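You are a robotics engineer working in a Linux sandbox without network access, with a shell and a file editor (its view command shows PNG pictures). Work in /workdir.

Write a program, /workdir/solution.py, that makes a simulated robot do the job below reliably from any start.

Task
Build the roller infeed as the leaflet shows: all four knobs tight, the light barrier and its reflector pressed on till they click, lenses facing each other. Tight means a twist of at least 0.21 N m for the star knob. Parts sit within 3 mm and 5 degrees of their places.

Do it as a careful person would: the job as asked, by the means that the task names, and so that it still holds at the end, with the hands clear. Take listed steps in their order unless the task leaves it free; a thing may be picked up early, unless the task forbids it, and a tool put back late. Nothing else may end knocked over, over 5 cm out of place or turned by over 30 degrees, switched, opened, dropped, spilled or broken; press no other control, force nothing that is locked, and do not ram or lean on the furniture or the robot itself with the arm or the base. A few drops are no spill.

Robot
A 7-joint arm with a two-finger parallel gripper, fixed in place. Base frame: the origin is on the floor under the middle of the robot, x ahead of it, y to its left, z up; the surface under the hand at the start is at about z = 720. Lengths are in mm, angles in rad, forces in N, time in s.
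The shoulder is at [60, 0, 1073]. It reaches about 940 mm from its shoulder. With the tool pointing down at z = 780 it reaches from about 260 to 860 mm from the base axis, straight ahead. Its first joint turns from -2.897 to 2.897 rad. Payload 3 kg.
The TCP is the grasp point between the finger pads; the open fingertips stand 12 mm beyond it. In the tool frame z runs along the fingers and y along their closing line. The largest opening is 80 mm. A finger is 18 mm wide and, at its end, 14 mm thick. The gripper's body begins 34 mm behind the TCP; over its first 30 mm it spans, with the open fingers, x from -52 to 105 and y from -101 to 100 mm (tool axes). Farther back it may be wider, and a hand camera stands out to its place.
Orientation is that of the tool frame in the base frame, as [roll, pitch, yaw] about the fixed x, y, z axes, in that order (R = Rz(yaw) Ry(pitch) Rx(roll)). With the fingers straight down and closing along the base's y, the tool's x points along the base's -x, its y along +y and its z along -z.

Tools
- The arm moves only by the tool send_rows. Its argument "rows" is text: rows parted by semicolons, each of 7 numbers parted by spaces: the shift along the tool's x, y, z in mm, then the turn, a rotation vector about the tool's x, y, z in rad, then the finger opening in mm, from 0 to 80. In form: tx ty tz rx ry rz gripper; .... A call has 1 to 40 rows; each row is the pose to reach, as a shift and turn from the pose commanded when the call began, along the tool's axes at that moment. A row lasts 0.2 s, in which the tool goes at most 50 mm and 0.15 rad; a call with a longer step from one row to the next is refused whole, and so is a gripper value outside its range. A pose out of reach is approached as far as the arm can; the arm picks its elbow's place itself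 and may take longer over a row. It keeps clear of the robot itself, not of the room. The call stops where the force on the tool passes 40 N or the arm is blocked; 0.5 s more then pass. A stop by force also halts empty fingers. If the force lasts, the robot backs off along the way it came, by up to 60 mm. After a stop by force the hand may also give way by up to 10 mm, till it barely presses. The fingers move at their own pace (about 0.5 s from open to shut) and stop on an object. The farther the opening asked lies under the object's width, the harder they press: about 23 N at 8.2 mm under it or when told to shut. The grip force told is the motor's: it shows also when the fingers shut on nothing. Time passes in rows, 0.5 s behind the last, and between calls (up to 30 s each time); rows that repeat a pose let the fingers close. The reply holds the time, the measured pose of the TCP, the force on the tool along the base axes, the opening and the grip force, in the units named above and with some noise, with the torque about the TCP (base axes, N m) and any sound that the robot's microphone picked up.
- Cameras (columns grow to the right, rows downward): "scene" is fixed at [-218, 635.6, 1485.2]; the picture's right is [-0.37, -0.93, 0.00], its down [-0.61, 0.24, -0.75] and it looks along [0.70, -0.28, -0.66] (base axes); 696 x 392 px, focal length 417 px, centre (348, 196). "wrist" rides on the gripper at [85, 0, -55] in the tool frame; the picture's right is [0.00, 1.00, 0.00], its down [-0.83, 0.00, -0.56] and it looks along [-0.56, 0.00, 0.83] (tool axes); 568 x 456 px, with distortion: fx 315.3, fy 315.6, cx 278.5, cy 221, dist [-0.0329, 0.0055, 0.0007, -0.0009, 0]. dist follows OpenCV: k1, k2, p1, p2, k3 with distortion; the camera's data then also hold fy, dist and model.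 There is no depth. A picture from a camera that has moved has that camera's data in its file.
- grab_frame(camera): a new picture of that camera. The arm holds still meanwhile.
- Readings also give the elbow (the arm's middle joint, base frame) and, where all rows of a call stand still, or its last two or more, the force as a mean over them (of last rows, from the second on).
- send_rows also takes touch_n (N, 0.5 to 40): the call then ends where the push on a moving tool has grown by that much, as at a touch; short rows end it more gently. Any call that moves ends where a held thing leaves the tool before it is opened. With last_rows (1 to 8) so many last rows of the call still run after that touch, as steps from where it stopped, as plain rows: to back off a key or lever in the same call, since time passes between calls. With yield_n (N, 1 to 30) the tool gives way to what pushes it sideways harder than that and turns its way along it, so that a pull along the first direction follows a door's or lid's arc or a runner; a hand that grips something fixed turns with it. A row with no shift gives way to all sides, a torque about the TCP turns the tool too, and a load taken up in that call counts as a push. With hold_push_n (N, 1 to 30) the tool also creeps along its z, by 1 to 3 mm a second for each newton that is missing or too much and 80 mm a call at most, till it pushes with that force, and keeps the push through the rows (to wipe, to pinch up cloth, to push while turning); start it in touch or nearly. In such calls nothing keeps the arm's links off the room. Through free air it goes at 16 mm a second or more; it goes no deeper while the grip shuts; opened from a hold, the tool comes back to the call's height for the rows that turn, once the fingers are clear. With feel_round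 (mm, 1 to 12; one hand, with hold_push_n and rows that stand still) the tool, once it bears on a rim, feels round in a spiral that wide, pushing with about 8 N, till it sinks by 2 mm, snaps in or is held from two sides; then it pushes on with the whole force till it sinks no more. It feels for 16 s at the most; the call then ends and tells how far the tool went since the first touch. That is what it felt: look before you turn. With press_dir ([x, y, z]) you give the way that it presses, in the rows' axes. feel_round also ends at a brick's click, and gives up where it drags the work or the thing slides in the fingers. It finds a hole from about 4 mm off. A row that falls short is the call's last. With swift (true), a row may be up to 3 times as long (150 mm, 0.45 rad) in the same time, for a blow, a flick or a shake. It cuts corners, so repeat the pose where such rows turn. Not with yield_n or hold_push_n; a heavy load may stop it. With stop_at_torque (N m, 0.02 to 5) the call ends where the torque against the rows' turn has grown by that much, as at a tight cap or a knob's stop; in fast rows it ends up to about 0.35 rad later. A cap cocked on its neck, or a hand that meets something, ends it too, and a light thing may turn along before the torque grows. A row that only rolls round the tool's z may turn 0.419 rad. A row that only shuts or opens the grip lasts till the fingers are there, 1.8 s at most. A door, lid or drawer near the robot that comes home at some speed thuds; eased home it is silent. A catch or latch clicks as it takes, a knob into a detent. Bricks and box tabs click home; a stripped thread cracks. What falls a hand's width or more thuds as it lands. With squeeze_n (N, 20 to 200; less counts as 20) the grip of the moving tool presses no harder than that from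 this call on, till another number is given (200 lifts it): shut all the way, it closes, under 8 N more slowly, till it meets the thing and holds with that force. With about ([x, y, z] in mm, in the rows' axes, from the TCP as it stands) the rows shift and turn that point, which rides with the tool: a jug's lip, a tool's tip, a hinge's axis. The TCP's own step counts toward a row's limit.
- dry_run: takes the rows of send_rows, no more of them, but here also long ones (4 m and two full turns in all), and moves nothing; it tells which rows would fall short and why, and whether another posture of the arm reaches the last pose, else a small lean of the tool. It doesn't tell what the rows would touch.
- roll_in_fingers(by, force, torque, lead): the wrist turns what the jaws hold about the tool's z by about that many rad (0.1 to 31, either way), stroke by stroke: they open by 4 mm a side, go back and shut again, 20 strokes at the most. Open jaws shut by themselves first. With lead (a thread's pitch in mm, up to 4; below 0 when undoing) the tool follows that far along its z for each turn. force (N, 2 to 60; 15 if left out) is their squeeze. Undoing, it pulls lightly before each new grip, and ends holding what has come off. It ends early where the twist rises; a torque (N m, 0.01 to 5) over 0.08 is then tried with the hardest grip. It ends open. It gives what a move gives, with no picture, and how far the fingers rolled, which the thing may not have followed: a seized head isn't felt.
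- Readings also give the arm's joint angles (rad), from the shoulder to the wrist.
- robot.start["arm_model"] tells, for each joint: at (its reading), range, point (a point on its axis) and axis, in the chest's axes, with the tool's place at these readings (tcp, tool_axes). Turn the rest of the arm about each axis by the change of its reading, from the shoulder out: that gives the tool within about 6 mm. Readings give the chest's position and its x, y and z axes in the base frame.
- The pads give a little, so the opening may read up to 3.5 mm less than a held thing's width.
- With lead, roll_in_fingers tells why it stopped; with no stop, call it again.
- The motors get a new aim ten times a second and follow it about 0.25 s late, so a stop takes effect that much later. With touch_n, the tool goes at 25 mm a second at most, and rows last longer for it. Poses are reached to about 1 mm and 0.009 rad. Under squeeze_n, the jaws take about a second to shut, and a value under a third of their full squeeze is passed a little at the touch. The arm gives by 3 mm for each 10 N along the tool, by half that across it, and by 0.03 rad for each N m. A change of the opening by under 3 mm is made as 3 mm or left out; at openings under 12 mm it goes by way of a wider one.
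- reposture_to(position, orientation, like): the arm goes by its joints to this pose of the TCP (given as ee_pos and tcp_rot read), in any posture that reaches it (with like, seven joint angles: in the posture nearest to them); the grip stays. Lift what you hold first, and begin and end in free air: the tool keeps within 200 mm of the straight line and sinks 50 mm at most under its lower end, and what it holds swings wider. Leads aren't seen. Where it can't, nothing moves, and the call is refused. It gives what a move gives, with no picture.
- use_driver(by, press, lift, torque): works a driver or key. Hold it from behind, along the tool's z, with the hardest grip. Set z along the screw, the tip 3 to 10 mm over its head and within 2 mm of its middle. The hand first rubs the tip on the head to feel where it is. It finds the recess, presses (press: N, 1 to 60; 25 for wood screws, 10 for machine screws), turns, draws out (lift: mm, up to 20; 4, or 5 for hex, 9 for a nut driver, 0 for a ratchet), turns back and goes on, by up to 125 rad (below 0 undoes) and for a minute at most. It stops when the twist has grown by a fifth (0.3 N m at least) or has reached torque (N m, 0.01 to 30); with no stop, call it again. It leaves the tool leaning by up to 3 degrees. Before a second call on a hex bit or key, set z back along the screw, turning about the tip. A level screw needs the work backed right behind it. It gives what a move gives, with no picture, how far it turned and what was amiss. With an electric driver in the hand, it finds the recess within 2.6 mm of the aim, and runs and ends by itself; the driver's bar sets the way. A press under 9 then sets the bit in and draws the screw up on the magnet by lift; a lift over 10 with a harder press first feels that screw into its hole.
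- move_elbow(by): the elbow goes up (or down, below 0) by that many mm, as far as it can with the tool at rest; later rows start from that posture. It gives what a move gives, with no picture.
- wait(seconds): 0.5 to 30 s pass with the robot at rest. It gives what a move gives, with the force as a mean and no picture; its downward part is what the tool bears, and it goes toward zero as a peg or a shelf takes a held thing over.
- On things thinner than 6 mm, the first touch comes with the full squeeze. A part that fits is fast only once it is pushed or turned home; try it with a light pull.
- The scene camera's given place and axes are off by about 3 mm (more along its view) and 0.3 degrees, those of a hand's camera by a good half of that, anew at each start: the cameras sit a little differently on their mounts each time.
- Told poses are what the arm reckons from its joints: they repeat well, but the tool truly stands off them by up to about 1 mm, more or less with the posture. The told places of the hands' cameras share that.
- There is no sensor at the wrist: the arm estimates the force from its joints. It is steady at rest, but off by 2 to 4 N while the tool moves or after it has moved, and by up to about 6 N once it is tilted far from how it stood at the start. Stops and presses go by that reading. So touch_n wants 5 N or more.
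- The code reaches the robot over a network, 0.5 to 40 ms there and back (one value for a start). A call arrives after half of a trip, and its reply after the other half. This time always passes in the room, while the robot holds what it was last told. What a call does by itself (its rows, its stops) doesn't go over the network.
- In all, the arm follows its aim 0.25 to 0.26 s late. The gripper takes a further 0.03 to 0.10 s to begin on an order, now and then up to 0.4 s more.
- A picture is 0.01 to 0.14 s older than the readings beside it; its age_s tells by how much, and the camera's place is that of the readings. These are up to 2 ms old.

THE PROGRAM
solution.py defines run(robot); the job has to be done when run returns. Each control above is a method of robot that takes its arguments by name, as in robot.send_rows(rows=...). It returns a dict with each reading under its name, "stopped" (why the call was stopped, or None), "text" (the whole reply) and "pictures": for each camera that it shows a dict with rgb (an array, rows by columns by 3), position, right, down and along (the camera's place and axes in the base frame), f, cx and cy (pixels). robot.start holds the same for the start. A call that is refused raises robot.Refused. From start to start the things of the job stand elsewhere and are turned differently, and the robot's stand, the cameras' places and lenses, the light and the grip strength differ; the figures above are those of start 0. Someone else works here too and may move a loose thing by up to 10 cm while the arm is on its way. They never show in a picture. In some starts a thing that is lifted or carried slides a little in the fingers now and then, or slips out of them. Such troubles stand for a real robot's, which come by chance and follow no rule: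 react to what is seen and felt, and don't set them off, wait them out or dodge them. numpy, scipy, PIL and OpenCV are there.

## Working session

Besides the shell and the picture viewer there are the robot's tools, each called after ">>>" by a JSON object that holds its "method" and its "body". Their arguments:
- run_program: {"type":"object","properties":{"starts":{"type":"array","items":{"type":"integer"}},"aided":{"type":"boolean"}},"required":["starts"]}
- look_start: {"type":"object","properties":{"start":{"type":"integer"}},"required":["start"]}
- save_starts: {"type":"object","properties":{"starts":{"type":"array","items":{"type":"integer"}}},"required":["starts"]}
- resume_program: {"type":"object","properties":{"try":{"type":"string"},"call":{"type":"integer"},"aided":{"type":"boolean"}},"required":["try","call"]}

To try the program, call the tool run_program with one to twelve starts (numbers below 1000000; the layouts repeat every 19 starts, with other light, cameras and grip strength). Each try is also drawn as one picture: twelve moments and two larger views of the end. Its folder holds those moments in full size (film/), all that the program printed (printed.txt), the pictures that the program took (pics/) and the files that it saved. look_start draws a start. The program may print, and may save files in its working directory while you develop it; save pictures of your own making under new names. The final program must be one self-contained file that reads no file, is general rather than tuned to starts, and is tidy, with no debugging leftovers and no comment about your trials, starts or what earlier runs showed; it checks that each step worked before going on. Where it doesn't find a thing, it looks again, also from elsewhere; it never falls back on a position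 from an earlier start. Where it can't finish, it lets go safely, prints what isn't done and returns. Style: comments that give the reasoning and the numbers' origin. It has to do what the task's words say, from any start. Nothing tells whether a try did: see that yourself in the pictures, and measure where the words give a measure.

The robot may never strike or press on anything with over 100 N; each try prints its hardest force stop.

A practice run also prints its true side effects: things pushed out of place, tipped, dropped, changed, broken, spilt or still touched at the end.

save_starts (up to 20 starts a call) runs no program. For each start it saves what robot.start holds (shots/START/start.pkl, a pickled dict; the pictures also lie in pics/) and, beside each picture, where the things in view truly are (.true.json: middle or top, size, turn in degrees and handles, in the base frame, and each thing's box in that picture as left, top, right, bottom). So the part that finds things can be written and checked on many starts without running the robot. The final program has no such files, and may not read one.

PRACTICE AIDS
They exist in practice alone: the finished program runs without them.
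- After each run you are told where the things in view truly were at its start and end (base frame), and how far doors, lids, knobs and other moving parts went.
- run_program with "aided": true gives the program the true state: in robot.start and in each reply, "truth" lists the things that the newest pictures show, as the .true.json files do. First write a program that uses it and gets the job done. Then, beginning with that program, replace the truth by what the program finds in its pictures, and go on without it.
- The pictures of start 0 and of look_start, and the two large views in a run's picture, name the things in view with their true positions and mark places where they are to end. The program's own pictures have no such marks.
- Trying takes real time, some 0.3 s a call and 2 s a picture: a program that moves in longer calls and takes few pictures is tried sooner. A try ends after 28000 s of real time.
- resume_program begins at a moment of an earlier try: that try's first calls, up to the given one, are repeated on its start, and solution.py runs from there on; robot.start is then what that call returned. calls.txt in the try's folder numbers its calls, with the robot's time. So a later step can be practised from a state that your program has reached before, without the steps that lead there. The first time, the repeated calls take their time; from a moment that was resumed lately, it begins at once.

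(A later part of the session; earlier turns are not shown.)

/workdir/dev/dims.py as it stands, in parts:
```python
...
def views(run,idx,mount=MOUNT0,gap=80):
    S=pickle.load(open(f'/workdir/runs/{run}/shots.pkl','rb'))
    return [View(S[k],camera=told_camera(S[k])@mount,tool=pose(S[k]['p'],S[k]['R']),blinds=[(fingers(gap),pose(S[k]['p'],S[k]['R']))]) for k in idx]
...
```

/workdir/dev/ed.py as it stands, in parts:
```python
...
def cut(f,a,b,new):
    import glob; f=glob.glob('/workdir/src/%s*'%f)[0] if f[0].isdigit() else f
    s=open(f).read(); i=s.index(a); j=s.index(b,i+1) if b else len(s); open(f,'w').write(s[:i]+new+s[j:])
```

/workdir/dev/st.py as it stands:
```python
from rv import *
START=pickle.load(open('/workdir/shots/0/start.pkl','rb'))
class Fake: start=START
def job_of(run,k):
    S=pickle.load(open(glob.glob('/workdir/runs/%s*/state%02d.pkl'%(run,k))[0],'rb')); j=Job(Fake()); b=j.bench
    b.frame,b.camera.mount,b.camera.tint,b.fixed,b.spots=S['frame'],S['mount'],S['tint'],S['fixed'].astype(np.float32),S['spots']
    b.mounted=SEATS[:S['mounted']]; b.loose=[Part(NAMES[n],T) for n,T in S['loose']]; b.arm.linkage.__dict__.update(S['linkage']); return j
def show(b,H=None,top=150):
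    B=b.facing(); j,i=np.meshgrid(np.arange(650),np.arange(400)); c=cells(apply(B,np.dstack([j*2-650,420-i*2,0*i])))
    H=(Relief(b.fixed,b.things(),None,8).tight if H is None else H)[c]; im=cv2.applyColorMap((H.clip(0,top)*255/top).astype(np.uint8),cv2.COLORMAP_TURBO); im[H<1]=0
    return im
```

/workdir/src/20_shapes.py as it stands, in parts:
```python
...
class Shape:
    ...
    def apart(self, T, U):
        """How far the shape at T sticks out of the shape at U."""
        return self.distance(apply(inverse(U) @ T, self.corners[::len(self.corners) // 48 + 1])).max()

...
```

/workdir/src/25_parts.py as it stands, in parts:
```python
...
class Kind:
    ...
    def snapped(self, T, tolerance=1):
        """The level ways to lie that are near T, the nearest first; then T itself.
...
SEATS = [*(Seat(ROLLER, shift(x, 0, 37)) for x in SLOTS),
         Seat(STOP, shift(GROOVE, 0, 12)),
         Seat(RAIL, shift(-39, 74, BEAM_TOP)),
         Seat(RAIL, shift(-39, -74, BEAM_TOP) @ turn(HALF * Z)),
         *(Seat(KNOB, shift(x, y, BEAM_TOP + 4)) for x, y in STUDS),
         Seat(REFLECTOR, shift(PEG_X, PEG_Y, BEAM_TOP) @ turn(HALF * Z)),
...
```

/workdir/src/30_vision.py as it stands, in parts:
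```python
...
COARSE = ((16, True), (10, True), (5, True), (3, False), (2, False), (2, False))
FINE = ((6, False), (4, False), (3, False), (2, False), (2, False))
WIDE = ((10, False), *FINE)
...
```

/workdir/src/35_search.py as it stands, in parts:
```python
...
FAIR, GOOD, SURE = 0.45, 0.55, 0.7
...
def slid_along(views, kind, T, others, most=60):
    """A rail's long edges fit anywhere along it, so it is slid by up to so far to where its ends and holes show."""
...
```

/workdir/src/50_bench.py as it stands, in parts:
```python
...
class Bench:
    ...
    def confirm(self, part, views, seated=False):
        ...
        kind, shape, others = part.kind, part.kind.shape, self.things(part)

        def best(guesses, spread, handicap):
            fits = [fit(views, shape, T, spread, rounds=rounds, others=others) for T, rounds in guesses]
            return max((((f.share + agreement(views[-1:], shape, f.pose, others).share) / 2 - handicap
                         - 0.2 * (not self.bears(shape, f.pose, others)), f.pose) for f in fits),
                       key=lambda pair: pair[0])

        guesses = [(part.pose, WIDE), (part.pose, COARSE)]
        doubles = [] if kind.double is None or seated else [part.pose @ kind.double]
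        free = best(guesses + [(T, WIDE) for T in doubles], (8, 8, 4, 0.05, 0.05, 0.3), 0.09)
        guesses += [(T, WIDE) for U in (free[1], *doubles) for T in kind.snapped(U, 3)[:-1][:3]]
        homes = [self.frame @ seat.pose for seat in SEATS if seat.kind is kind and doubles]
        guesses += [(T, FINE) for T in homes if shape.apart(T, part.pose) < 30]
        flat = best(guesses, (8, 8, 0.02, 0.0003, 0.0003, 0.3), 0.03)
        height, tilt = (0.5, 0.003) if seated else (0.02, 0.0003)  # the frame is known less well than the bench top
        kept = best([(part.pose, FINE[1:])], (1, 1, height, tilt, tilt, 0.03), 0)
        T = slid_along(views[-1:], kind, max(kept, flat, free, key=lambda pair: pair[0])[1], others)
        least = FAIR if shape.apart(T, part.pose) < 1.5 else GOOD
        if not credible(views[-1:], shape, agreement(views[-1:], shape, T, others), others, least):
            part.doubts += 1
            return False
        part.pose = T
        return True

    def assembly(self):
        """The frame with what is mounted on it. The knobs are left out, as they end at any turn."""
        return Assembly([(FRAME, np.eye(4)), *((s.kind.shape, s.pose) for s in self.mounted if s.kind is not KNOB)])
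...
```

```bash
cd /workdir; cat src/30_vision*; cat dev/rs.sh dev/mk.sh dev/t82.py
```

```text
# ---------------------------------------------------------------------------
# Pictures: projection, colours, and fitting a shape's edges.
# ---------------------------------------------------------------------------

# Ranges of warmth, greenness and lightness (see hues), each taken from the bench top's. That
# cancels a camera's colour cast and exposure. Grey lies 0.3 below the bench in warmth.
COLOURS = {"bench": [((-0.13, 0.38), (-0.07, 0.07), (-0.9, 0.5))],  # with the rollers' board
           "grey": [((-0.55, -0.17), (-0.12, 0.05), (-9, 9))],
           "metal": [((-0.55, -0.2), (-0.12, 0.05), (-0.45, 9))],
           "black": [((-0.6, -0.06), (-0.15, 0.1), (-9, -0.45)),
                     ((-0.6, 0.1), (-0.15, 0.1), (-9, -1.15)),  # too dark to have a hue
                     ((-0.55, -0.2), (-0.12, 0.05), (-9, -0.15))],  # with the lamp's sheen
           "green": [((-9, -0.12), (0.1, 9), (-9, 9))],
           "yellow": [((0.4, 9), (0.17, 9), (-9, 9))],
           "red": [((0.1, 9), (-9, -0.24), (-9, 9))],
           "blue": [((-9, -0.55), (-0.3, 0.12), (-9, 9))]}


def hues(rgb):
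    """Warmth, greenness and lightness. As logarithms, the first two don't change in a shadow."""
    red, green, blue = np.log(cv2.GaussianBlur(np.float32(rgb), (0, 0), 0.8) + 4).transpose(2, 0, 1)
    return np.dstack([red - blue, green - (red + blue) / 2, (red + green + blue) / 3])


class Camera:
    """What is learnt about a camera: how it truly sits on its mount, and how it shows the bench."""

    def __init__(self):
        self.mount, self.tint = np.eye(4), None

    def learn_tint(self, views):
        """The bench is the common colour that is 0.3 warmer than the common grey."""
        seen = np.concatenate([hues(v.rgb)[::3, ::3, :2].reshape(-1, 2) for v in views])
        counts, warmth = np.histogram(seen[np.abs(seen[:, 1]) < 0.12, 0], 150, (-0.5, 1))
        counts = ndimage.gaussian_filter1d(counts.astype(float), 3)
        self.tint = np.array([warmth[30 + np.argmax(counts[30:] * counts[:-30])], 0])
        for width in (0.12, 0.06, 0.04):
            self.tint = np.median(seen[(np.abs(seen - self.tint) < (0.08, width)).all(1)], axis=0)


def told_pose(picture):
    """The camera's pose as the robot tells it; its axes come rounded."""
    axes = np.c_[picture["right"], picture["down"], picture["along"]]
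    return pose(picture["position"], Rotation.from_matrix(axes).as_matrix())


class View:
    """One picture with its camera's pose and lens, and the hand's pose when it was taken."""

    def __init__(self, picture, camera, tool=None, blinds=()):
        self.rgb = np.asarray(picture["rgb"])[..., :3]
        self.size = np.array(self.rgb.shape[1::-1])
        self.focal = np.array([picture["f"], picture.get("fy", picture["f"])])
        self.centre = np.array([picture["cx"], picture["cy"]])
        self.dist = np.asarray(picture.get("dist", np.zeros(5)), float)
        self.told, self.camera, self.tool = told_pose(picture), camera, tool
        self.blinds = list(blinds)  # (shape, pose) of what rides in front of the lens
        self.shades = {}

    def tones(self):
        """Brightness and two colour differences: linear in the pixels, so blur doesn't move an edge."""
        red, green, blue = np.float32(self.rgb).transpose(2, 0, 1)
        return np.dstack([(red + green + blue) / 3, red - blue, green - (red + blue) / 2])

    @property
    def pose(self):
        return self.told @ self.camera.mount

    @property
    def eye(self):
        return self.pose[:3, 3]

    def project(self, points):
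        """Pixels of points in the base frame (OpenCV's distortion model)."""
        if len(points) > 50000:  # in portions, to spare memory
            return np.concatenate([self.project(some) for some in np.array_split(points, 2)])
        local = apply(inverse(self.pose), points)
        depth = np.maximum(local[..., 2], 1e-3)
        x, y = (local[..., 0] / depth).clip(-2, 2), (local[..., 1] / depth).clip(-2, 2)
        k1, k2, p1, p2, k3 = self.dist
        r2 = x * x + y * y
        gain = 1 + r2 * (k1 + r2 * (k2 + r2 * k3)) + 2 * (p1 * y + p2 * x)
        return np.stack([x * gain + p2 * r2, y * gain + p1 * r2], -1) * self.focal + self.centre

    def within(self, pixels, margin=3):
        return ((pixels >= margin) & (pixels <= self.size - 1 - margin)).all(-1)

    def hidden(self, points, others=()):
        return hidden(points, self.eye, [*self.blinds, *others])

    def outline(self, *things):
        """The mask that these (shape, pose) fill."""
        mask = np.zeros(self.rgb.shape[:2], np.uint8)
        for shape, T in things:
            for prism in shape.solids:
                rims = self.project(apply(T, np.stack([prism.low, prism.high])))
                low, high = np.round(rims * 8).astype(np.int32)
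                walls = np.stack([low, np.roll(low, -1, 0), np.roll(high, -1, 0), high], 1)
                for face in (low, high, *walls):
                    cv2.fillPoly(mask, [face], 1, shift=3)
        return mask

    def clear(self, others=()):
        """The mask of what is neither a finger nor one of these things."""
        return 1 - cv2.dilate(self.outline(*self.blinds, *others), np.ones((5, 5), np.uint8))

    def depths(self, things):
        """For each pixel, how far off the nearest of these (shape, pose) is; 5 m where there is none."""
        nearest = np.full(self.rgb.shape[:2], 5000, np.float32)
        for shape, T in things:
            points = apply(T, shape.skin(1.4))
            pixels = self.project(points)
            inside = self.within(pixels, 0)
            column, row = np.rint(pixels[inside]).astype(int).T
            np.minimum.at(nearest, (row, column), np.linalg.norm(points[inside] - self.eye, axis=1))
        return cv2.erode(nearest, np.ones((5, 5), np.uint8))  # closes the gaps between the points

    def shade(self, colour):
        """For each pixel, from 0 to 1, how well it has this colour."""
        if colour not in self.shades:
            seen = hues(self.rgb) - np.r_[self.camera.tint, 0].astype(np.float32)
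            bench = (np.abs(seen[..., :2]) < (0.08, 0.04)).all(2)
            light = np.median(seen[..., 2])
            if bench.mean() > 0.01:  # all that shows of it may lie in deep shade
                light = max(np.median(seen[..., 2][bench]), light - 0.4)
            seen[..., 2] -= light
            room = [(np.minimum(seen - low, high - seen) / np.float32([0.08, 0.04, 0.2])).min(2)
                    for low, high in np.float32(COLOURS[colour]).transpose(0, 2, 1)]
            self.shades[colour] = np.uint8(255 * (0.5 + np.max(room, axis=0)).clip(0, 1))
        return self.shades[colour] / np.float32(255)

    def solid(self, colour):
        """Like shade, but a sensor's housing is taken as a whole, with its lens."""
        shade = self.shade(colour)
        if colour in ("red", "blue"):
            for rim in cv2.findContours(np.uint8(shade > 0.5), cv2.RETR_EXTERNAL, cv2.CHAIN_APPROX_SIMPLE)[0]:
                cv2.fillConvexPoly(shade, cv2.convexHull(rim), 1)
        return shade


def sample(image, pixels):
    """Bilinear values of an image at an array of pixel positions."""
    grid = np.asarray(pixels, np.float32)
    flat = grid.reshape(-1, 2)
    rows = np.resize(flat, (-(-len(flat) // 512), 512, 2))  # remap limits a row's length
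    values = cv2.remap(image, rows[..., 0], rows[..., 1], cv2.INTER_LINEAR,
                       borderMode=cv2.BORDER_REPLICATE)
    return values.reshape(-1, *image.shape[2:])[:len(flat)].reshape(*grid.shape[:-1], *image.shape[2:])


def edge_matches(view, shape, T, reach, others=(), by_colour=False):
    """Searches across each visible edge of the shape for that edge in the picture.

    Returns the shape's points, the pixels found for them, the edges' normals in the picture,
    and how many points were tried.
    """
    eye = apply(inverse(T), view.eye)
    mm_per_pixel = max(np.linalg.norm(eye - shape.middle), 60) / view.focal[0]
    points, run, out = shape.edge_points(eye, 4 * mm_per_pixel)
    world = apply(T, points)
    pixels = view.project(world)
    keep = view.within(pixels, reach + 3)
    keep[keep] = ~view.hidden(apply(T, points + 0.6 * out)[keep], others)
    points, run, out, pixels = points[keep], run[keep], out[keep], pixels[keep]
    if not len(points):
        return points, pixels, pixels, 0
    along = unit(view.project(apply(T, points + 0.1 * run)) - pixels)
    normal = along[:, ::-1] * [1, -1]
    outward = ((view.project(apply(T, points + 0.1 * out)) - pixels) * normal).sum(1)
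    normal *= np.where(outward < 0, -1, 1)[:, None]
    steps = np.arange(-reach - 3, reach + 3.01, 0.5)
    grid = (pixels[:, None, None] + steps[None, :, None, None] * normal[:, None, None]
            + np.array([-1.0, 0, 1])[None, None, :, None] * along[:, None, None])
    if by_colour:
        # Only the outer outline counts: there the part's colour ends.
        rim = sample(view.outline((shape, T)).astype(np.float32), pixels + 2.5 * normal) < 0.3
        total = np.cumsum(sample(view.solid(shape.colour), grid).mean(2), axis=1)
        strength = (2 * total[:, 5:-7] - total[:, :-12] - total[:, 10:-2]) / 5 * rim[:, None]
        least, tried = 0.3, int(rim.sum())
    else:
        profile = sample(view.tones, grid).mean(2)
        strength = np.linalg.norm(profile[:, 8:-4] - profile[:, 4:-8], axis=2)
        least, tried = 6.0, len(points)  # grain leaves about 2 grey levels here
    steps = steps[6:-6]
    peak = np.zeros(strength.shape, bool)
    peak[:, 1:-1] = (strength[:, 1:-1] >= strength[:, :-2]) & (strength[:, 1:-1] > strength[:, 2:])
    best = (strength * peak * np.exp(-0.5 * (steps / reach) ** 2)).argmax(1).clip(1, len(steps) - 2)
    row = np.arange(len(best))
    before, top, after = (strength[row, best + k] for k in (-1, 0, 1))
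    offset = steps[best] + 0.25 * (after - before) / np.maximum(2 * top - before - after, 1e-6)
    good = peak[row, best] & (top > least)
    return points[good], (pixels + offset[:, None] * normal)[good], normal[good], tried


def settle(residuals, start, spread, scale):
    """Robust Gauss-Newton: least pixel residuals, with each unknown held to 0 +- its spread.

    Errors along one edge go together, so a point counts as if it were good to only 1 px.
    """
    x, spread = np.array(start, float), np.asarray(spread, float)
    probes = np.diag(np.minimum(spread, 1) * 1e-3)
    for _ in range(4):
        r = residuals(x)
        J = np.stack([(residuals(x + h) - r) / h.sum() for h in probes], 1)
        weight = 1 / (1 + (r / scale) ** 2) ** 2
        normal = J.T @ (J * weight[:, None]) + np.diag(spread ** -2)
        x -= np.linalg.solve(normal, J.T @ (weight * r) + x / spread ** 2)
    return x


def misses(view, T, matches):
    points, pixels, normal, _ = matches
    return ((view.project(apply(T, points)) - pixels) * normal).sum(1)


# The rounds of a fit: how many pixels each searches across an edge, and whether by colour alone.
COARSE = ((16, True), (10, True), (5, True), (3, False), (2, False), (2, False))
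FINE = ((6, False), (4, False), (3, False), (2, False), (2, False))
WIDE = ((10, False), *FINE)
Fit = collections.namedtuple("Fit", "pose share tried")


def fit(views, shape, T, spread, pivot=None, rounds=COARSE, others=()):
    """Fits a shape's pose to pictures, from the guess T.

    `spread` says how far the guess may be off (3 shifts, 3 turns) in the axes of `pivot`, by
    default the base's axes at the part's middle.
    """
    pivot = shift(*apply(T, shape.middle)) if pivot is None else pivot
    rest, x = inverse(pivot) @ T, np.zeros(6)
    views = [v for v in views if v.within(v.project(apply(T, shape.probes[1]))).any()]
    if not views:
        return Fit(T, 0.0, 0)

    def placed(x):
        return pivot @ nudge(x) @ rest

    for reach, by_colour in rounds:
        found = [edge_matches(v, shape, placed(x), reach, others, by_colour) for v in views]

        def residuals(x):
            return np.concatenate([misses(v, placed(x), m) for v, m in zip(views, found)])

        x = settle(residuals, x, spread, 0.6 * reach)
    return agreement(views, shape, placed(x), others)


def agreement(views, shape, T, others=()):
    """The share of the shape's visible edge points that lie on an edge in the pictures, and their number."""
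    found = [edge_matches(v, shape, T, 2, others) for v in views]
    tried = sum(m[3] for m in found)
    return Fit(T, sum((np.abs(misses(v, T, m)) < 0.9).sum() for v, m in zip(views, found)) / max(tried, 1), tried)


#!/bin/bash
# rs.sh [RUN STATE UNTIL] [extra files]: build for resuming; no args = whole runs
cd /workdir
if [ -z "$1" ]; then sed -i "s|^RESUME = .*|RESUME = None|; s|^UNTIL = .*|UNTIL = None|" dev/x_log.py
else sed -i "s|^RESUME = .*|RESUME = '/workdir/runs/$1/state$2.pkl'|; s|^UNTIL = .*|UNTIL = $3|" dev/x_log.py; fi
shift; shift; shift; dev/mk.sh dev/x_log.py "$@"
#!/bin/bash
cd /workdir; cat src/*.py "$@" > solution.py; python -m py_compile solution.py && wc -l solution.py
from st import *
# every release of a seated rail: does the new confirm keep it in its seat?
bad=n=0
for d in sorted(glob.glob('/workdir/runs/04[679]_*')+glob.glob('/workdir/runs/050_*')):
    run=os.path.basename(d)
    if not os.path.exists(d+'/state07.pkl'): continue
    A=views_of(run); j=job_of(run,7); b=j.bench
    for k,p in A.items():
        if p['mounted'] in (7,8) and not p['held'] and p['gap']<30:
            b.frame=p['frame']; b.mounted=SEATS[:p['mounted']]; b.loose=[]
            for nm,T in p['loose']:
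                q=Part(NAMES[nm],T); q.pose=T; b.loose.append(q)
            part=j.occupant(SEATS[p['mounted']])
            if part:
                T0=part.pose; v=view_of(p); ok=b.confirm(part,[v],True); a=RAIL.shape.apart(part.pose,b.frame@SEATS[p['mounted']].pose); n+=1
                if not ok or a>2.5: print(run,k,ok,'%.1f'%a,six_of(inverse(T0)@part.pose))
                del p['rgb']
print(n)
```

```bash
cd /workdir; cp -r src src_bak_053; cat > /tmp/e.py <<'EOF'
from ed import *
cut('50','''        guesses = [(part.pose, WIDE), (part.pose, COARSE)]
''','''        least = FAIR if shape.apart''','''        height, tilt = (0.5, 0.003) if seated else (0.02, 0.0003)  # the frame is known less well than the bench top
        ranked = [best([(part.pose, FINE[1:])], (1, 1, height, tilt, tilt, 0.03), 0)]
        if not seated or ranked[0][0] < SURE:  # touch and sight that agree need no second opinion
            guesses = [(part.pose, WIDE), (part.pose, COARSE)]
            doubles = [] if kind.double is None or seated else [part.pose @ kind.double]
            free = best(guesses + [(T, WIDE) for T in doubles], (8, 8, 4, 0.05, 0.05, 0.3), 0.09)
            guesses += [(T, WIDE) for U in (free[1], *doubles) for T in kind.snapped(U, 3)[:-1][:3]]
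            homes = [self.frame @ seat.pose for seat in SEATS if seat.kind is kind and doubles]
            guesses += [(T, FINE) for T in homes if shape.apart(T, part.pose) < 30]
            ranked += [best(guesses, (8, 8, 0.02, 0.0003, 0.0003, 0.3), 0.03), free]
        T = slid_along(views[-1:], kind, max(ranked, key=lambda pair: pair[0])[1], others)
''')
EOF
cd dev; cat ed.py; PYTHONPATH=.:$PYTHONPATH python /tmp/e.py; cd ..; sed -n '/def confirm/,/def assembly/p' src/50_bench.py
```

```text
def sub(f,a,b,n=1):
    import glob; f=glob.glob('/workdir/src/%s*'%f)[0] if f[0].isdigit() else f
    s=open(f).read(); assert s.count(a)>=1,(f,a); open(f,'w').write(s.replace(a,b,n))
def cut(f,a,b,new):
    import glob; f=glob.glob('/workdir/src/%s*'%f)[0] if f[0].isdigit() else f
    s=open(f).read(); i=s.index(a); j=s.index(b,i+1) if b else len(s); open(f,'w').write(s[:i]+new+s[j:])
    def confirm(self, part, views, seated=False):
        """Refits a part to new views. Returns whether the last of them shows it there.

        One view tells depth poorly, and two may disagree by the arm's own error. So the freer a fit is,
        the more it must gain to be taken, in the last view too, and one that isn't borne comes last.
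        A part with a double is tried in its seat as well, and one just felt to go home can't be the double.
        """
        kind, shape, others = part.kind, part.kind.shape, self.things(part)

        def best(guesses, spread, handicap):
            fits = [fit(views, shape, T, spread, rounds=rounds, others=others) for T, rounds in guesses]
            return max((((f.share + agreement(views[-1:], shape, f.pose, others).share) / 2 - handicap
                         - 0.2 * (not self.bears(shape, f.pose, others)), f.pose) for f in fits),
                       key=lambda pair: pair[0])

        height, tilt = (0.5, 0.003) if seated else (0.02, 0.0003)  # the frame is known less well than the bench top
        ranked = [best([(part.pose, FINE[1:])], (1, 1, height, tilt, tilt, 0.03), 0)]
        if not seated or ranked[0][0] < SURE:  # touch and sight that agree need no second opinion
            guesses = [(part.pose, WIDE), (part.pose, COARSE)]
            doubles = [] if kind.double is None or seated else [part.pose @ kind.double]
            free = best(guesses + [(T, WIDE) for T in doubles], (8, 8, 4, 0.05, 0.05, 0.3), 0.09)
            guesses += [(T, WIDE) for U in (free[1], *doubles) for T in kind.snapped(U, 3)[:-1][:3]]
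            homes = [self.frame @ seat.pose for seat in SEATS if seat.kind is kind and doubles]
            guesses += [(T, FINE) for T in homes if shape.apart(T, part.pose) < 30]
            ranked += [best(guesses, (8, 8, 0.02, 0.0003, 0.0003, 0.3), 0.03), free]
        T = slid_along(views[-1:], kind, max(ranked, key=lambda pair: pair[0])[1], others)
        least = FAIR if shape.apart(T, part.pose) < 1.5 else GOOD
        if not credible(views[-1:], shape, agreement(views[-1:], shape, T, others), others, least):
            part.doubts += 1
            return False
        part.pose = T
        return True

    def assembly(self):
```

```bash
cd /workdir; cp src_bak_053/50_bench.py src/; awk 'length>120' src/*.py; dev/rs.sh
```

```text
2406 solution.py
```

>>> {"method": "run_program", "body": {"starts": [157,158,159,160,161,162,163,164], "aided": true}}

```text
start 157: the program ran to its end; ended at 1803 s after 931 calls; force stops 1, the hardest at 40 N; side effects: none; picture: runs/054_start157/film.png
truly, at the start (base frame, mm): roller frame middle [451.0, 391.0, 748.0], turned -52.0 degrees; roller middle [71.0, 411.0, 735.0], turned 40.0 degrees; roller middle [153.0, 498.0, 741.0], turned 42.0 degrees; roller middle [190.0, 532.0, 741.0], turned 42.0 degrees; roller middle [227.0, 565.0, 741.0], turned 42.0 degrees; roller middle [264.0, 599.0, 741.0], turned 42.0 degrees; roller middle [350.0, 687.0, 738.0], turned -24.0 degrees; guide rail middle [304.0, 329.0, 734.0], turned -44.0 degrees; guide rail middle [254.0, 267.0, 734.0], turned 147.0 degrees; end stop middle [738.0, 260.0, 753.0], turned 27.0 degrees; star knob middle [472.0, 97.0, 735.0], turned 17.0 degrees; star knob middle [668.0, 65.0, 735.0], turned 27.0 degrees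; star knob middle [418.0, 185.0, 735.0], turned 137.0 degrees; star knob middle [548.0, -16.0, 735.0], turned 44.0 degrees; light barrier middle [630.0, 247.0, 730.0], turned 77.0 degrees; reflector middle [586.0, 96.0, 728.0], turned -132.0 degrees
truly, at the end (base frame, mm): roller frame middle [450.0, 390.0, 748.0], turned -52.0 degrees; roller middle [514.0, 310.0, 757.0], turned -51.0 degrees; roller middle [485.0, 348.0, 757.0], turned -52.0 degrees; roller middle [425.0, 421.0, 757.0], turned -52.0 degrees; roller middle [397.0, 458.0, 757.0], turned -52.0 degrees; roller middle [367.0, 494.0, 757.0], turned -52.0 degrees; roller middle [455.0, 384.0, 757.0], turned -52.0 degrees; guide rail middle [484.0, 467.0, 780.0], turned -52.0 degrees; guide rail middle [369.0, 375.0, 780.0], turned 128.0 degrees; end stop middle [537.0, 279.0, 765.0], turned -51.0 degrees; star knob middle [529.0, 413.0, 791.0], turned -173.0 degrees; star knob middle [409.0, 317.0, 791.0], turned -133.0 degrees; star knob middle [442.0, 523.0, 791.0], turned -159.0 degrees; star knob middle [322.0, 429.0, 791.0], turned 67.0 degrees; light barrier middle [462.0, 248.0, 787.0], turned -52.0 degrees; reflector middle [585.0, 346.0, 787.0], turned -52.0 degrees
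star knob: stopped in row 6: the force on the tool passed its limit at 40 N (the readings are from after the stop); the commanded pose is now the measured one
reflector: it didn't stay as it was set down
reflector: the part slipped out of the fingers
light barrier: the part slipped out of the fingers
The roller infeed is built.
calls 931 real 1214 sim 1803 {'grab': 101, 'send': 797, 'repo': 11}

start 158: the program ran to its end; ended at 1488 s after 730 calls; force stops 0; side effects: none; picture: runs/054_start158/film.png
truly, at the start (base frame, mm): roller frame middle [483.0, 378.0, 748.0], turned -45.0 degrees; roller middle [155.0, 449.0, 741.0], turned 42.0 degrees; roller middle [180.0, 339.0, 735.0], turned -132.0 degrees; roller middle [230.0, 516.0, 741.0], turned 42.0 degrees; roller middle [267.0, 549.0, 741.0], turned 42.0 degrees; roller middle [304.0, 583.0, 741.0], turned 42.0 degrees; roller middle [341.0, 616.0, 741.0], turned 42.0 degrees; guide rail middle [377.0, 296.0, 734.0], turned -44.0 degrees; guide rail middle [373.0, 214.0, 734.0], turned 134.0 degrees; end stop middle [844.0, 336.0, 753.0], turned 173.0 degrees; star knob middle [634.0, 54.0, 735.0], turned -108.0 degrees; star knob middle [552.0, 143.0, 735.0], turned 113.0 degrees; star knob middle [320.0, 177.0, 735.0], turned -62.0 degrees; star knob middle [660.0, -80.0, 735.0], turned 132.0 degrees; light barrier middle [618.0, 180.0, 730.0], turned 151.0 degrees; reflector middle [729.0, 103.0, 728.0], turned 148.0 degrees
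truly, at the end (base frame, mm): roller frame middle [483.0, 378.0, 748.0], turned -44.0 degrees; roller middle [556.0, 307.0, 757.0], turned -44.0 degrees; roller middle [521.0, 339.0, 757.0], turned 136.0 degrees; roller middle [487.0, 372.0, 757.0], turned -44.0 degrees; roller middle [421.0, 438.0, 757.0], turned -44.0 degrees; roller middle [387.0, 472.0, 757.0], turned -45.0 degrees; roller middle [455.0, 406.0, 757.0], turned -45.0 degrees; guide rail middle [506.0, 458.0, 780.0], turned -44.0 degrees; guide rail middle [402.0, 352.0, 780.0], turned 136.0 degrees; end stop middle [582.0, 278.0, 765.0], turned 136.0 degrees; star knob middle [349.0, 400.0, 791.0], turned 171.0 degrees; star knob middle [559.0, 410.0, 791.0], turned -101.0 degrees; star knob middle [457.0, 509.0, 791.0], turned -158.0 degrees; star knob middle [450.0, 301.0, 791.0], turned -167.0 degrees; light barrier middle [511.0, 239.0, 787.0], turned -44.0 degrees; reflector middle [622.0, 352.0, 787.0], turned -45.0 degrees
The roller infeed is built.
calls 730 real 1052 sim 1488 {'grab': 81, 'send': 681, 'repo': 3}

start 159: the program ran to its end; ended at 1508 s after 754 calls; force stops 0; side effects: none; picture: runs/054_start159/film.png
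truly, at the start (base frame, mm): roller frame middle [587.0, 396.0, 748.0], turned -49.0 degrees; roller middle [226.0, 401.0, 741.0], turned 48.0 degrees; roller middle [259.0, 438.0, 741.0], turned 48.0 degrees; roller middle [293.0, 475.0, 741.0], turned 48.0 degrees; roller middle [326.0, 512.0, 741.0], turned 48.0 degrees; roller middle [360.0, 549.0, 741.0], turned 48.0 degrees; roller middle [499.0, 700.0, 735.0], turned 154.0 degrees; guide rail middle [461.0, 302.0, 734.0], turned -51.0 degrees; guide rail middle [425.0, 225.0, 734.0], turned 132.0 degrees; end stop middle [662.0, 121.0, 753.0], turned 166.0 degrees; star knob middle [572.0, 195.0, 735.0], turned -61.0 degrees; star knob middle [761.0, 11.0, 735.0], turned -63.0 degrees; star knob middle [842.0, 88.0, 735.0], turned -146.0 degrees; star knob middle [838.0, 217.0, 735.0], turned -19.0 degrees; light barrier middle [770.0, 243.0, 730.0], turned -55.0 degrees; reflector middle [676.0, 28.0, 728.0], turned -30.0 degrees
truly, at the end (base frame, mm): roller frame middle [587.0, 396.0, 748.0], turned -49.0 degrees; roller middle [654.0, 319.0, 757.0], turned -49.0 degrees; roller middle [622.0, 354.0, 757.0], turned -49.0 degrees; roller middle [561.0, 426.0, 757.0], turned -49.0 degrees; roller middle [531.0, 462.0, 757.0], turned -49.0 degrees; roller middle [500.0, 497.0, 757.0], turned -49.0 degrees; roller middle [592.0, 389.0, 757.0], turned 131.0 degrees; guide rail middle [618.0, 475.0, 780.0], turned -49.0 degrees; guide rail middle [506.0, 378.0, 780.0], turned 131.0 degrees; end stop middle [678.0, 288.0, 765.0], turned 131.0 degrees; star knob middle [666.0, 421.0, 791.0], turned -107.0 degrees; star knob middle [574.0, 528.0, 791.0], turned -93.0 degrees; star knob middle [548.0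, 322.0, 791.0], turned 143.0 degrees; star knob middle [456.0, 427.0, 791.0], turned -131.0 degrees; light barrier middle [604.0, 255.0, 787.0], turned -49.0 degrees; reflector middle [724.0, 358.0, 787.0], turned -49.0 degrees
The roller infeed is built.
calls 754 real 1046 sim 1508 {'grab': 80, 'send': 682, 'repo': 6}

start 160: the program ran to its end; ended at 1568 s after 791 calls; force stops 0; side effects: none; picture: runs/054_start160/film.png
truly, at the start (base frame, mm): roller frame middle [291.0, -472.0, 748.0], turned -141.0 degrees; roller middle [274.0, -122.0, 739.0], turned -59.0 degrees; roller middle [380.0, -109.0, 741.0], turned -51.0 degrees; roller middle [411.0, -148.0, 741.0], turned -51.0 degrees; roller middle [442.0, -187.0, 741.0], turned -51.0 degrees; roller middle [473.0, -227.0, 741.0], turned -51.0 degrees; roller middle [582.0, -310.0, 735.0], turned 160.0 degrees; guide rail middle [218.0, -324.0, 734.0], turned -139.0 degrees; guide rail middle [141.0, -294.0, 734.0], turned -145.0 degrees; end stop middle [-17.0, -612.0, 753.0], turned -156.0 degrees; star knob middle [42.0, -559.0, 735.0], turned -18.0 degrees; star knob middle [112.0, -441.0, 735.0], turned 138.0 degrees; star knob middle [-6.0, -466.0, 735.0], turned -46.0 degrees; star knob middle [47.0, -742.0, 735.0], turned -55.0 degrees; light barrier middle [-63.0, -512.0, 730.0], turned -39.0 degrees; reflector middle [120.0, -602.0, 728.0], turned 22.0 degrees
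truly, at the end (base frame, mm): roller frame middle [291.0, -471.0, 748.0], turned -141.0 degrees; roller middle [210.0, -535.0, 757.0], turned -141.0 degrees; roller middle [248.0, -505.0, 757.0], turned -141.0 degrees; roller middle [285.0, -477.0, 757.0], turned -141.0 degrees; roller middle [358.0, -417.0, 757.0], turned -141.0 degrees; roller middle [395.0, -388.0, 757.0], turned -141.0 degrees; roller middle [322.0, -447.0, 757.0], turned -141.0 degrees; guide rail middle [368.0, -505.0, 780.0], turned -141.0 degrees; guide rail middle [275.0, -389.0, 780.0], turned 39.0 degrees; end stop middle [180.0, -559.0, 765.0], turned -142.0 degrees; star knob middle [218.0, -430.0, 791.0], turned 116.0 degrees; star knob middle [314.0, -550.0, 791.0], turned 85.0 degrees; star knob middle [327.0, -343.0, 791.0], turned 173.0 degrees; star knob middle [424.0, -462.0, 791.0], turned 137.0 degrees; light barrier middle [149.0, -483.0, 787.0], turned -141.0 degrees; reflector middle [248.0, -607.0, 787.0], turned -142.0 degrees
The roller infeed is built.
calls 791 real 1104 sim 1568 {'grab': 84, 'send': 725, 'repo': 5}

start 161: the program ran to its end; ended at 1509 s after 761 calls; force stops 0; side effects: none; picture: runs/054_start161/film.png
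truly, at the start (base frame, mm): roller frame middle [304.0, -553.0, 748.0], turned -135.0 degrees; roller middle [304.0, -194.0, 741.0], turned -40.0 degrees; roller middle [342.0, -226.0, 741.0], turned -40.0 degrees; roller middle [381.0, -258.0, 741.0], turned -40.0 degrees; roller middle [419.0, -290.0, 741.0], turned -40.0 degrees; roller middle [458.0, -322.0, 741.0], turned -40.0 degrees; roller middle [496.0, -353.0, 741.0], turned -40.0 degrees; guide rail middle [183.0, -416.0, 734.0], turned -139.0 degrees; guide rail middle [140.0, -347.0, 734.0], turned 52.0 degrees; end stop middle [159.0, -837.0, 753.0], turned 41.0 degrees; star knob middle [-20.0, -691.0, 735.0], turned 57.0 degrees; star knob middle [-93.0, -682.0, 735.0], turned -161.0 degrees; star knob middle [86.0, -546.0, 735.0], turned 34.0 degrees; star knob middle [-169.0, -703.0, 735.0], turned 85.0 degrees; light barrier middle [52.0, -660.0, 730.0], turned -53.0 degrees; reflector middle [41.0, -745.0, 728.0], turned 106.0 degrees
truly, at the end (base frame, mm): roller frame middle [303.0, -552.0, 748.0], turned -135.0 degrees; roller middle [232.0, -625.0, 757.0], turned -135.0 degrees; roller middle [265.0, -591.0, 757.0], turned -135.0 degrees; roller middle [298.0, -557.0, 757.0], turned -135.0 degrees; roller middle [331.0, -524.0, 757.0], turned -135.0 degrees; roller middle [364.0, -491.0, 757.0], turned -135.0 degrees; roller middle [398.0, -458.0, 757.0], turned -135.0 degrees; guide rail middle [383.0, -577.0, 780.0], turned -135.0 degrees; guide rail middle [278.0, -473.0, 780.0], turned 45.0 degrees; end stop middle [204.0, -652.0, 765.0], turned 46.0 degrees; star knob middle [337.0, -628.0, 791.0], turned 48.0 degrees; star knob middle [325.0, -419.0, 791.0], turned 130.0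 degrees; star knob middle [436.0, -528.0, 791.0], turned 59.0 degrees; star knob middle [227.0, -520.0, 791.0], turned 43.0 degrees; light barrier middle [164.0, -581.0, 787.0], turned -135.0 degrees; reflector middle [276.0, -692.0, 787.0], turned -135.0 degrees
The roller infeed is built.
calls 761 real 1046 sim 1509 {'grab': 80, 'send': 687, 'repo': 7}

start 162: the program ran to its end; ended at 1769 s after 865 calls; force stops 0; side effects: none; picture: runs/054_start162/film.png
truly, at the start (base frame, mm): roller frame middle [522.0, 370.0, 748.0], turned 124.0 degrees; roller middle [183.0, 463.0, 741.0], turned 51.0 degrees; roller middle [215.0, 502.0, 741.0], turned 51.0 degrees; roller middle [246.0, 541.0, 741.0], turned 51.0 degrees; roller middle [277.0, 580.0, 741.0], turned 51.0 degrees; roller middle [309.0, 619.0, 741.0], turned 51.0 degrees; roller middle [340.0, 658.0, 741.0], turned 51.0 degrees; guide rail middle [344.0, 326.0, 734.0], turned 131.0 degrees; guide rail middle [312.0, 242.0, 734.0], turned -51.0 degrees; end stop middle [808.0, 169.0, 753.0], turned -67.0 degrees; star knob middle [451.0, 99.0, 735.0], turned 115.0 degrees; star knob middle [627.0, -14.0, 735.0], turned 136.0 degrees; star knob middle [740.0, 284.0, 735.0], turned -106.0 degrees; star knob middle [494.0, 159.0, 735.0], turned -89.0 degrees; light barrier middle [691.0, 112.0, 730.0], turned -131.0 degrees; reflector middle [570.0, 90.0, 728.0], turned 41.0 degrees
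truly, at the end (base frame, mm): roller frame middle [522.0, 369.0, 748.0], turned 124.0 degrees; roller middle [464.0, 454.0, 757.0], turned -56.0 degrees; roller middle [518.0, 376.0, 757.0], turned -56.0 degrees; roller middle [598.0, 259.0, 757.0], turned 124.0 degrees; roller middle [571.0, 298.0, 757.0], turned -56.0 degrees; roller middle [545.0, 337.0, 757.0], turned -56.0 degrees; roller middle [491.0, 414.0, 757.0], turned -56.0 degrees; guide rail middle [484.0, 296.0, 780.0], turned 124.0 degrees; guide rail middle [605.0, 378.0, 780.0], turned -56.0 degrees; end stop middle [442.0, 486.0, 765.0], turned -55.0 degrees; star knob middle [519.0, 235.0, 791.0], turned -180.0 degrees; star knob middle [441.0, 351.0, 791.0], turned -60.0 degrees; star knob middle [646.0, 323.0, 791.0], turned 146.0 degrees; star knob middle [569.0, 438.0, 791.0], turned -24.0 degrees; light barrier middle [520.0, 511.0, 787.0], turned 125.0 degrees; reflector middle [390.0, 422.0, 787.0], turned 125.0 degrees
roller: the part slipped out of the fingers
guide rail: the part slipped out of the fingers
star knob: it has turned in the fingers
star knob: the part slipped out of the fingers
star knob: the part slipped out of the fingers
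The roller infeed is built.
calls 865 real 1200 sim 1768 {'grab': 96, 'send': 772, 'repo': 8}

start 163: the program ran to its end; ended at 1508 s after 761 calls; force stops 0; side effects: none; picture: runs/054_start163/film.png
truly, at the start (base frame, mm): roller frame middle [552.0, 421.0, 748.0], turned -49.0 degrees; roller middle [184.0, 452.0, 741.0], turned 36.0 degrees; roller middle [224.0, 482.0, 741.0], turned 36.0 degrees; roller middle [264.0, 512.0, 741.0], turned 36.0 degrees; roller middle [305.0, 541.0, 741.0], turned 36.0 degrees; roller middle [345.0, 571.0, 741.0], turned 36.0 degrees; roller middle [473.0, 703.0, 735.0], turned -113.0 degrees; guide rail middle [425.0, 323.0, 734.0], turned -41.0 degrees; guide rail middle [377.0, 273.0, 734.0], turned 142.0 degrees; end stop middle [744.0, 21.0, 753.0], turned 152.0 degrees; star knob middle [472.0, 157.0, 735.0], turned 51.0 degrees; star knob middle [808.0, 188.0, 735.0], turned 47.0 degrees; star knob middle [560.0, 155.0, 735.0], turned 165.0 degrees; star knob middle [553.0, 37.0, 735.0], turned 167.0 degrees; light barrier middle [745.0, 313.0, 730.0], turned -4.0 degrees; reflector middle [613.0, 107.0, 728.0], turned 59.0 degrees
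truly, at the end (base frame, mm): roller frame middle [551.0, 419.0, 748.0], turned -48.0 degrees; roller middle [618.0, 343.0, 757.0], turned -48.0 degrees; roller middle [587.0, 379.0, 757.0], turned -48.0 degrees; roller middle [556.0, 414.0, 757.0], turned -48.0 degrees; roller middle [493.0, 484.0, 757.0], turned -48.0 degrees; roller middle [462.0, 519.0, 757.0], turned -48.0 degrees; roller middle [524.0, 449.0, 757.0], turned -48.0 degrees; guide rail middle [580.0, 498.0, 780.0], turned -48.0 degrees; guide rail middle [470.0, 399.0, 780.0], turned 132.0 degrees; end stop middle [645.0, 315.0, 765.0], turned -48.0 degrees; star knob middle [514.0, 343.0, 791.0], turned -103.0 degrees; star knob middle [628.0, 447.0, 791.0], turned -171.0 degrees; star knob middle [534.0, 552.0, 791.0], turned 163.0 degrees; star knob middle [420.0, 450.0, 791.0], turned 98.0 degrees; light barrier middle [571.0, 278.0, 787.0], turned -48.0 degrees; reflector middle [688.0, 384.0, 787.0], turned -48.0 degrees
end stop: the part slipped out of the fingers
star knob: the part slipped out of the fingers
reflector: it has turned in the fingers
The roller infeed is built.
calls 761 real 1068 sim 1508 {'grab': 81, 'send': 687, 'repo': 4}

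start 164: the program ran to its end; ended at 1739 s after 863 calls; force stops 0; side effects: none; picture: runs/054_start164/film.png
truly, at the start (base frame, mm): roller frame middle [554.0, 433.0, 748.0], turned -42.0 degrees; roller middle [217.0, 448.0, 741.0], turned 46.0 degrees; roller middle [252.0, 484.0, 741.0], turned 46.0 degrees; roller middle [287.0, 520.0, 741.0], turned 46.0 degrees; roller middle [322.0, 555.0, 741.0], turned 46.0 degrees; roller middle [357.0, 591.0, 741.0], turned 46.0 degrees; roller middle [392.0, 627.0, 741.0], turned 46.0 degrees; guide rail middle [474.0, 267.0, 734.0], turned -48.0 degrees; guide rail middle [346.0, 266.0, 734.0], turned 137.0 degrees; end stop middle [791.0, 186.0, 753.0], turned -144.0 degrees; star knob middle [590.0, 115.0, 735.0], turned 23.0 degrees; star knob middle [602.0, 46.0, 735.0], turned -139.0 degrees; star knob middle [633.0, 205.0, 735.0], turned -64.0 degrees; star knob middle [717.0, 304.0, 735.0], turned 32.0 degrees; light barrier middle [688.0, 245.0, 730.0], turned 16.0 degrees; reflector middle [700.0, 137.0, 728.0], turned 144.0 degrees
truly, at the end (base frame, mm): roller frame middle [554.0, 432.0, 748.0], turned -42.0 degrees; roller middle [630.0, 364.0, 757.0], turned -42.0 degrees; roller middle [594.0, 396.0, 757.0], turned -42.0 degrees; roller middle [559.0, 427.0, 757.0], turned -42.0 degrees; roller middle [525.0, 459.0, 757.0], turned -42.0 degrees; roller middle [455.0, 522.0, 757.0], turned 138.0 degrees; roller middle [490.0, 491.0, 757.0], turned -42.0 degrees; guide rail middle [575.0, 514.0, 780.0], turned -42.0 degrees; guide rail middle [475.0, 405.0, 780.0], turned 138.0 degrees; end stop middle [659.0, 338.0, 765.0], turned -42.0 degrees; star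 knob middle [526.0, 354.0, 791.0], turned -32.0 degrees; star knob middle [523.0, 563.0, 791.0], turned -161.0 degrees; star knob middle [420.0, 448.0, 791.0], turned -125.0 degrees; star knob middle [628.0, 468.0, 791.0], turned -171.0 degrees; light barrier middle [588.0, 295.0, 787.0], turned -42.0 degrees; reflector middle [694.0, 412.0, 787.0], turned -42.0 degrees
roller: the jaws didn't close on it as they should
star knob: how it sits in the fingers can't be told
star knob: the part slipped out of the fingers
star knob: it isn't where it was
reflector: the part slipped out of the fingers
The roller infeed is built.
calls 863 real 1186 sim 1739 {'grab': 94, 'send': 765, 'repo': 6}
```

```bash
cd /workdir; cat dev/lg.sh; ls runs/054_start157 | head -40; grep -n "force on the tool passed" runs/054_start157/*.txt | cut -c1-300
```

```text
#!/bin/bash
# lg.sh RUN from to [grep -v pattern]
f=$(ls -d /workdir/runs/$1*)/log.txt
awk -v a=${2:-0} -v b=${3:-99999} '$1>=a && $1<=b' $f | grep -Ev "${4:-  \. |travel| plan }" | sed -e 's/Fit//g' -e 's/  */ /g' -e 's/-0\. /0 /g' -e 's/ 0\. / 0 /g' -e 's/; the commanded pose now.*//' -e 's/star knob/knob/g' -e 's/-> None//' -e 's/the force on the tool changed by as much as was asked/touch/' | cut -d' ' -f2,5- | cut -c1-${W:-190}
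calls.txt
film
film.png
log.txt
pics
printed.txt
solution.py
state00.pkl
state01.pkl
state02.pkl
state03.pkl
state04.pkl
state05.pkl
state06.pkl
state07.pkl
state08.pkl
state09.pkl
state10.pkl
state11.pkl
state12.pkl
state13.pkl
state14.pkl
views.pkl
runs/054_start157/log.txt:655: 478  724  906   . send 6  [548.5, 24.9, 761.7] F [-1.0, 0.5, 2.8] Tz 0.13 gap 8.0 q3 0.01  stops so far: 1, the hardest at 40 N stopped in row 6: the force on the tool passed its limit at 40 N (the readings are from after the stop); the commanded pose is now t
runs/054_start157/log.txt:656: 478  724  906 travel [[545.97  25.93 755.85  -1.89   2.51   0.  ] star knob@[546.5 -15.9 734.1] [[ 0.    4.   35.    1.21 -1.21  1.21] [ 0.    3.91 35.34  1.21 -1.21  1.21] 31 0.50]] RAISED Setback('stopped in row 6: the force on the tool passed its limit at 40 N (the 
runs/054_start157/printed.txt:1:star knob: stopped in row 6: the force on the tool passed its limit at 40 N (the readings are from after the stop); the commanded pose is now the measured one
```

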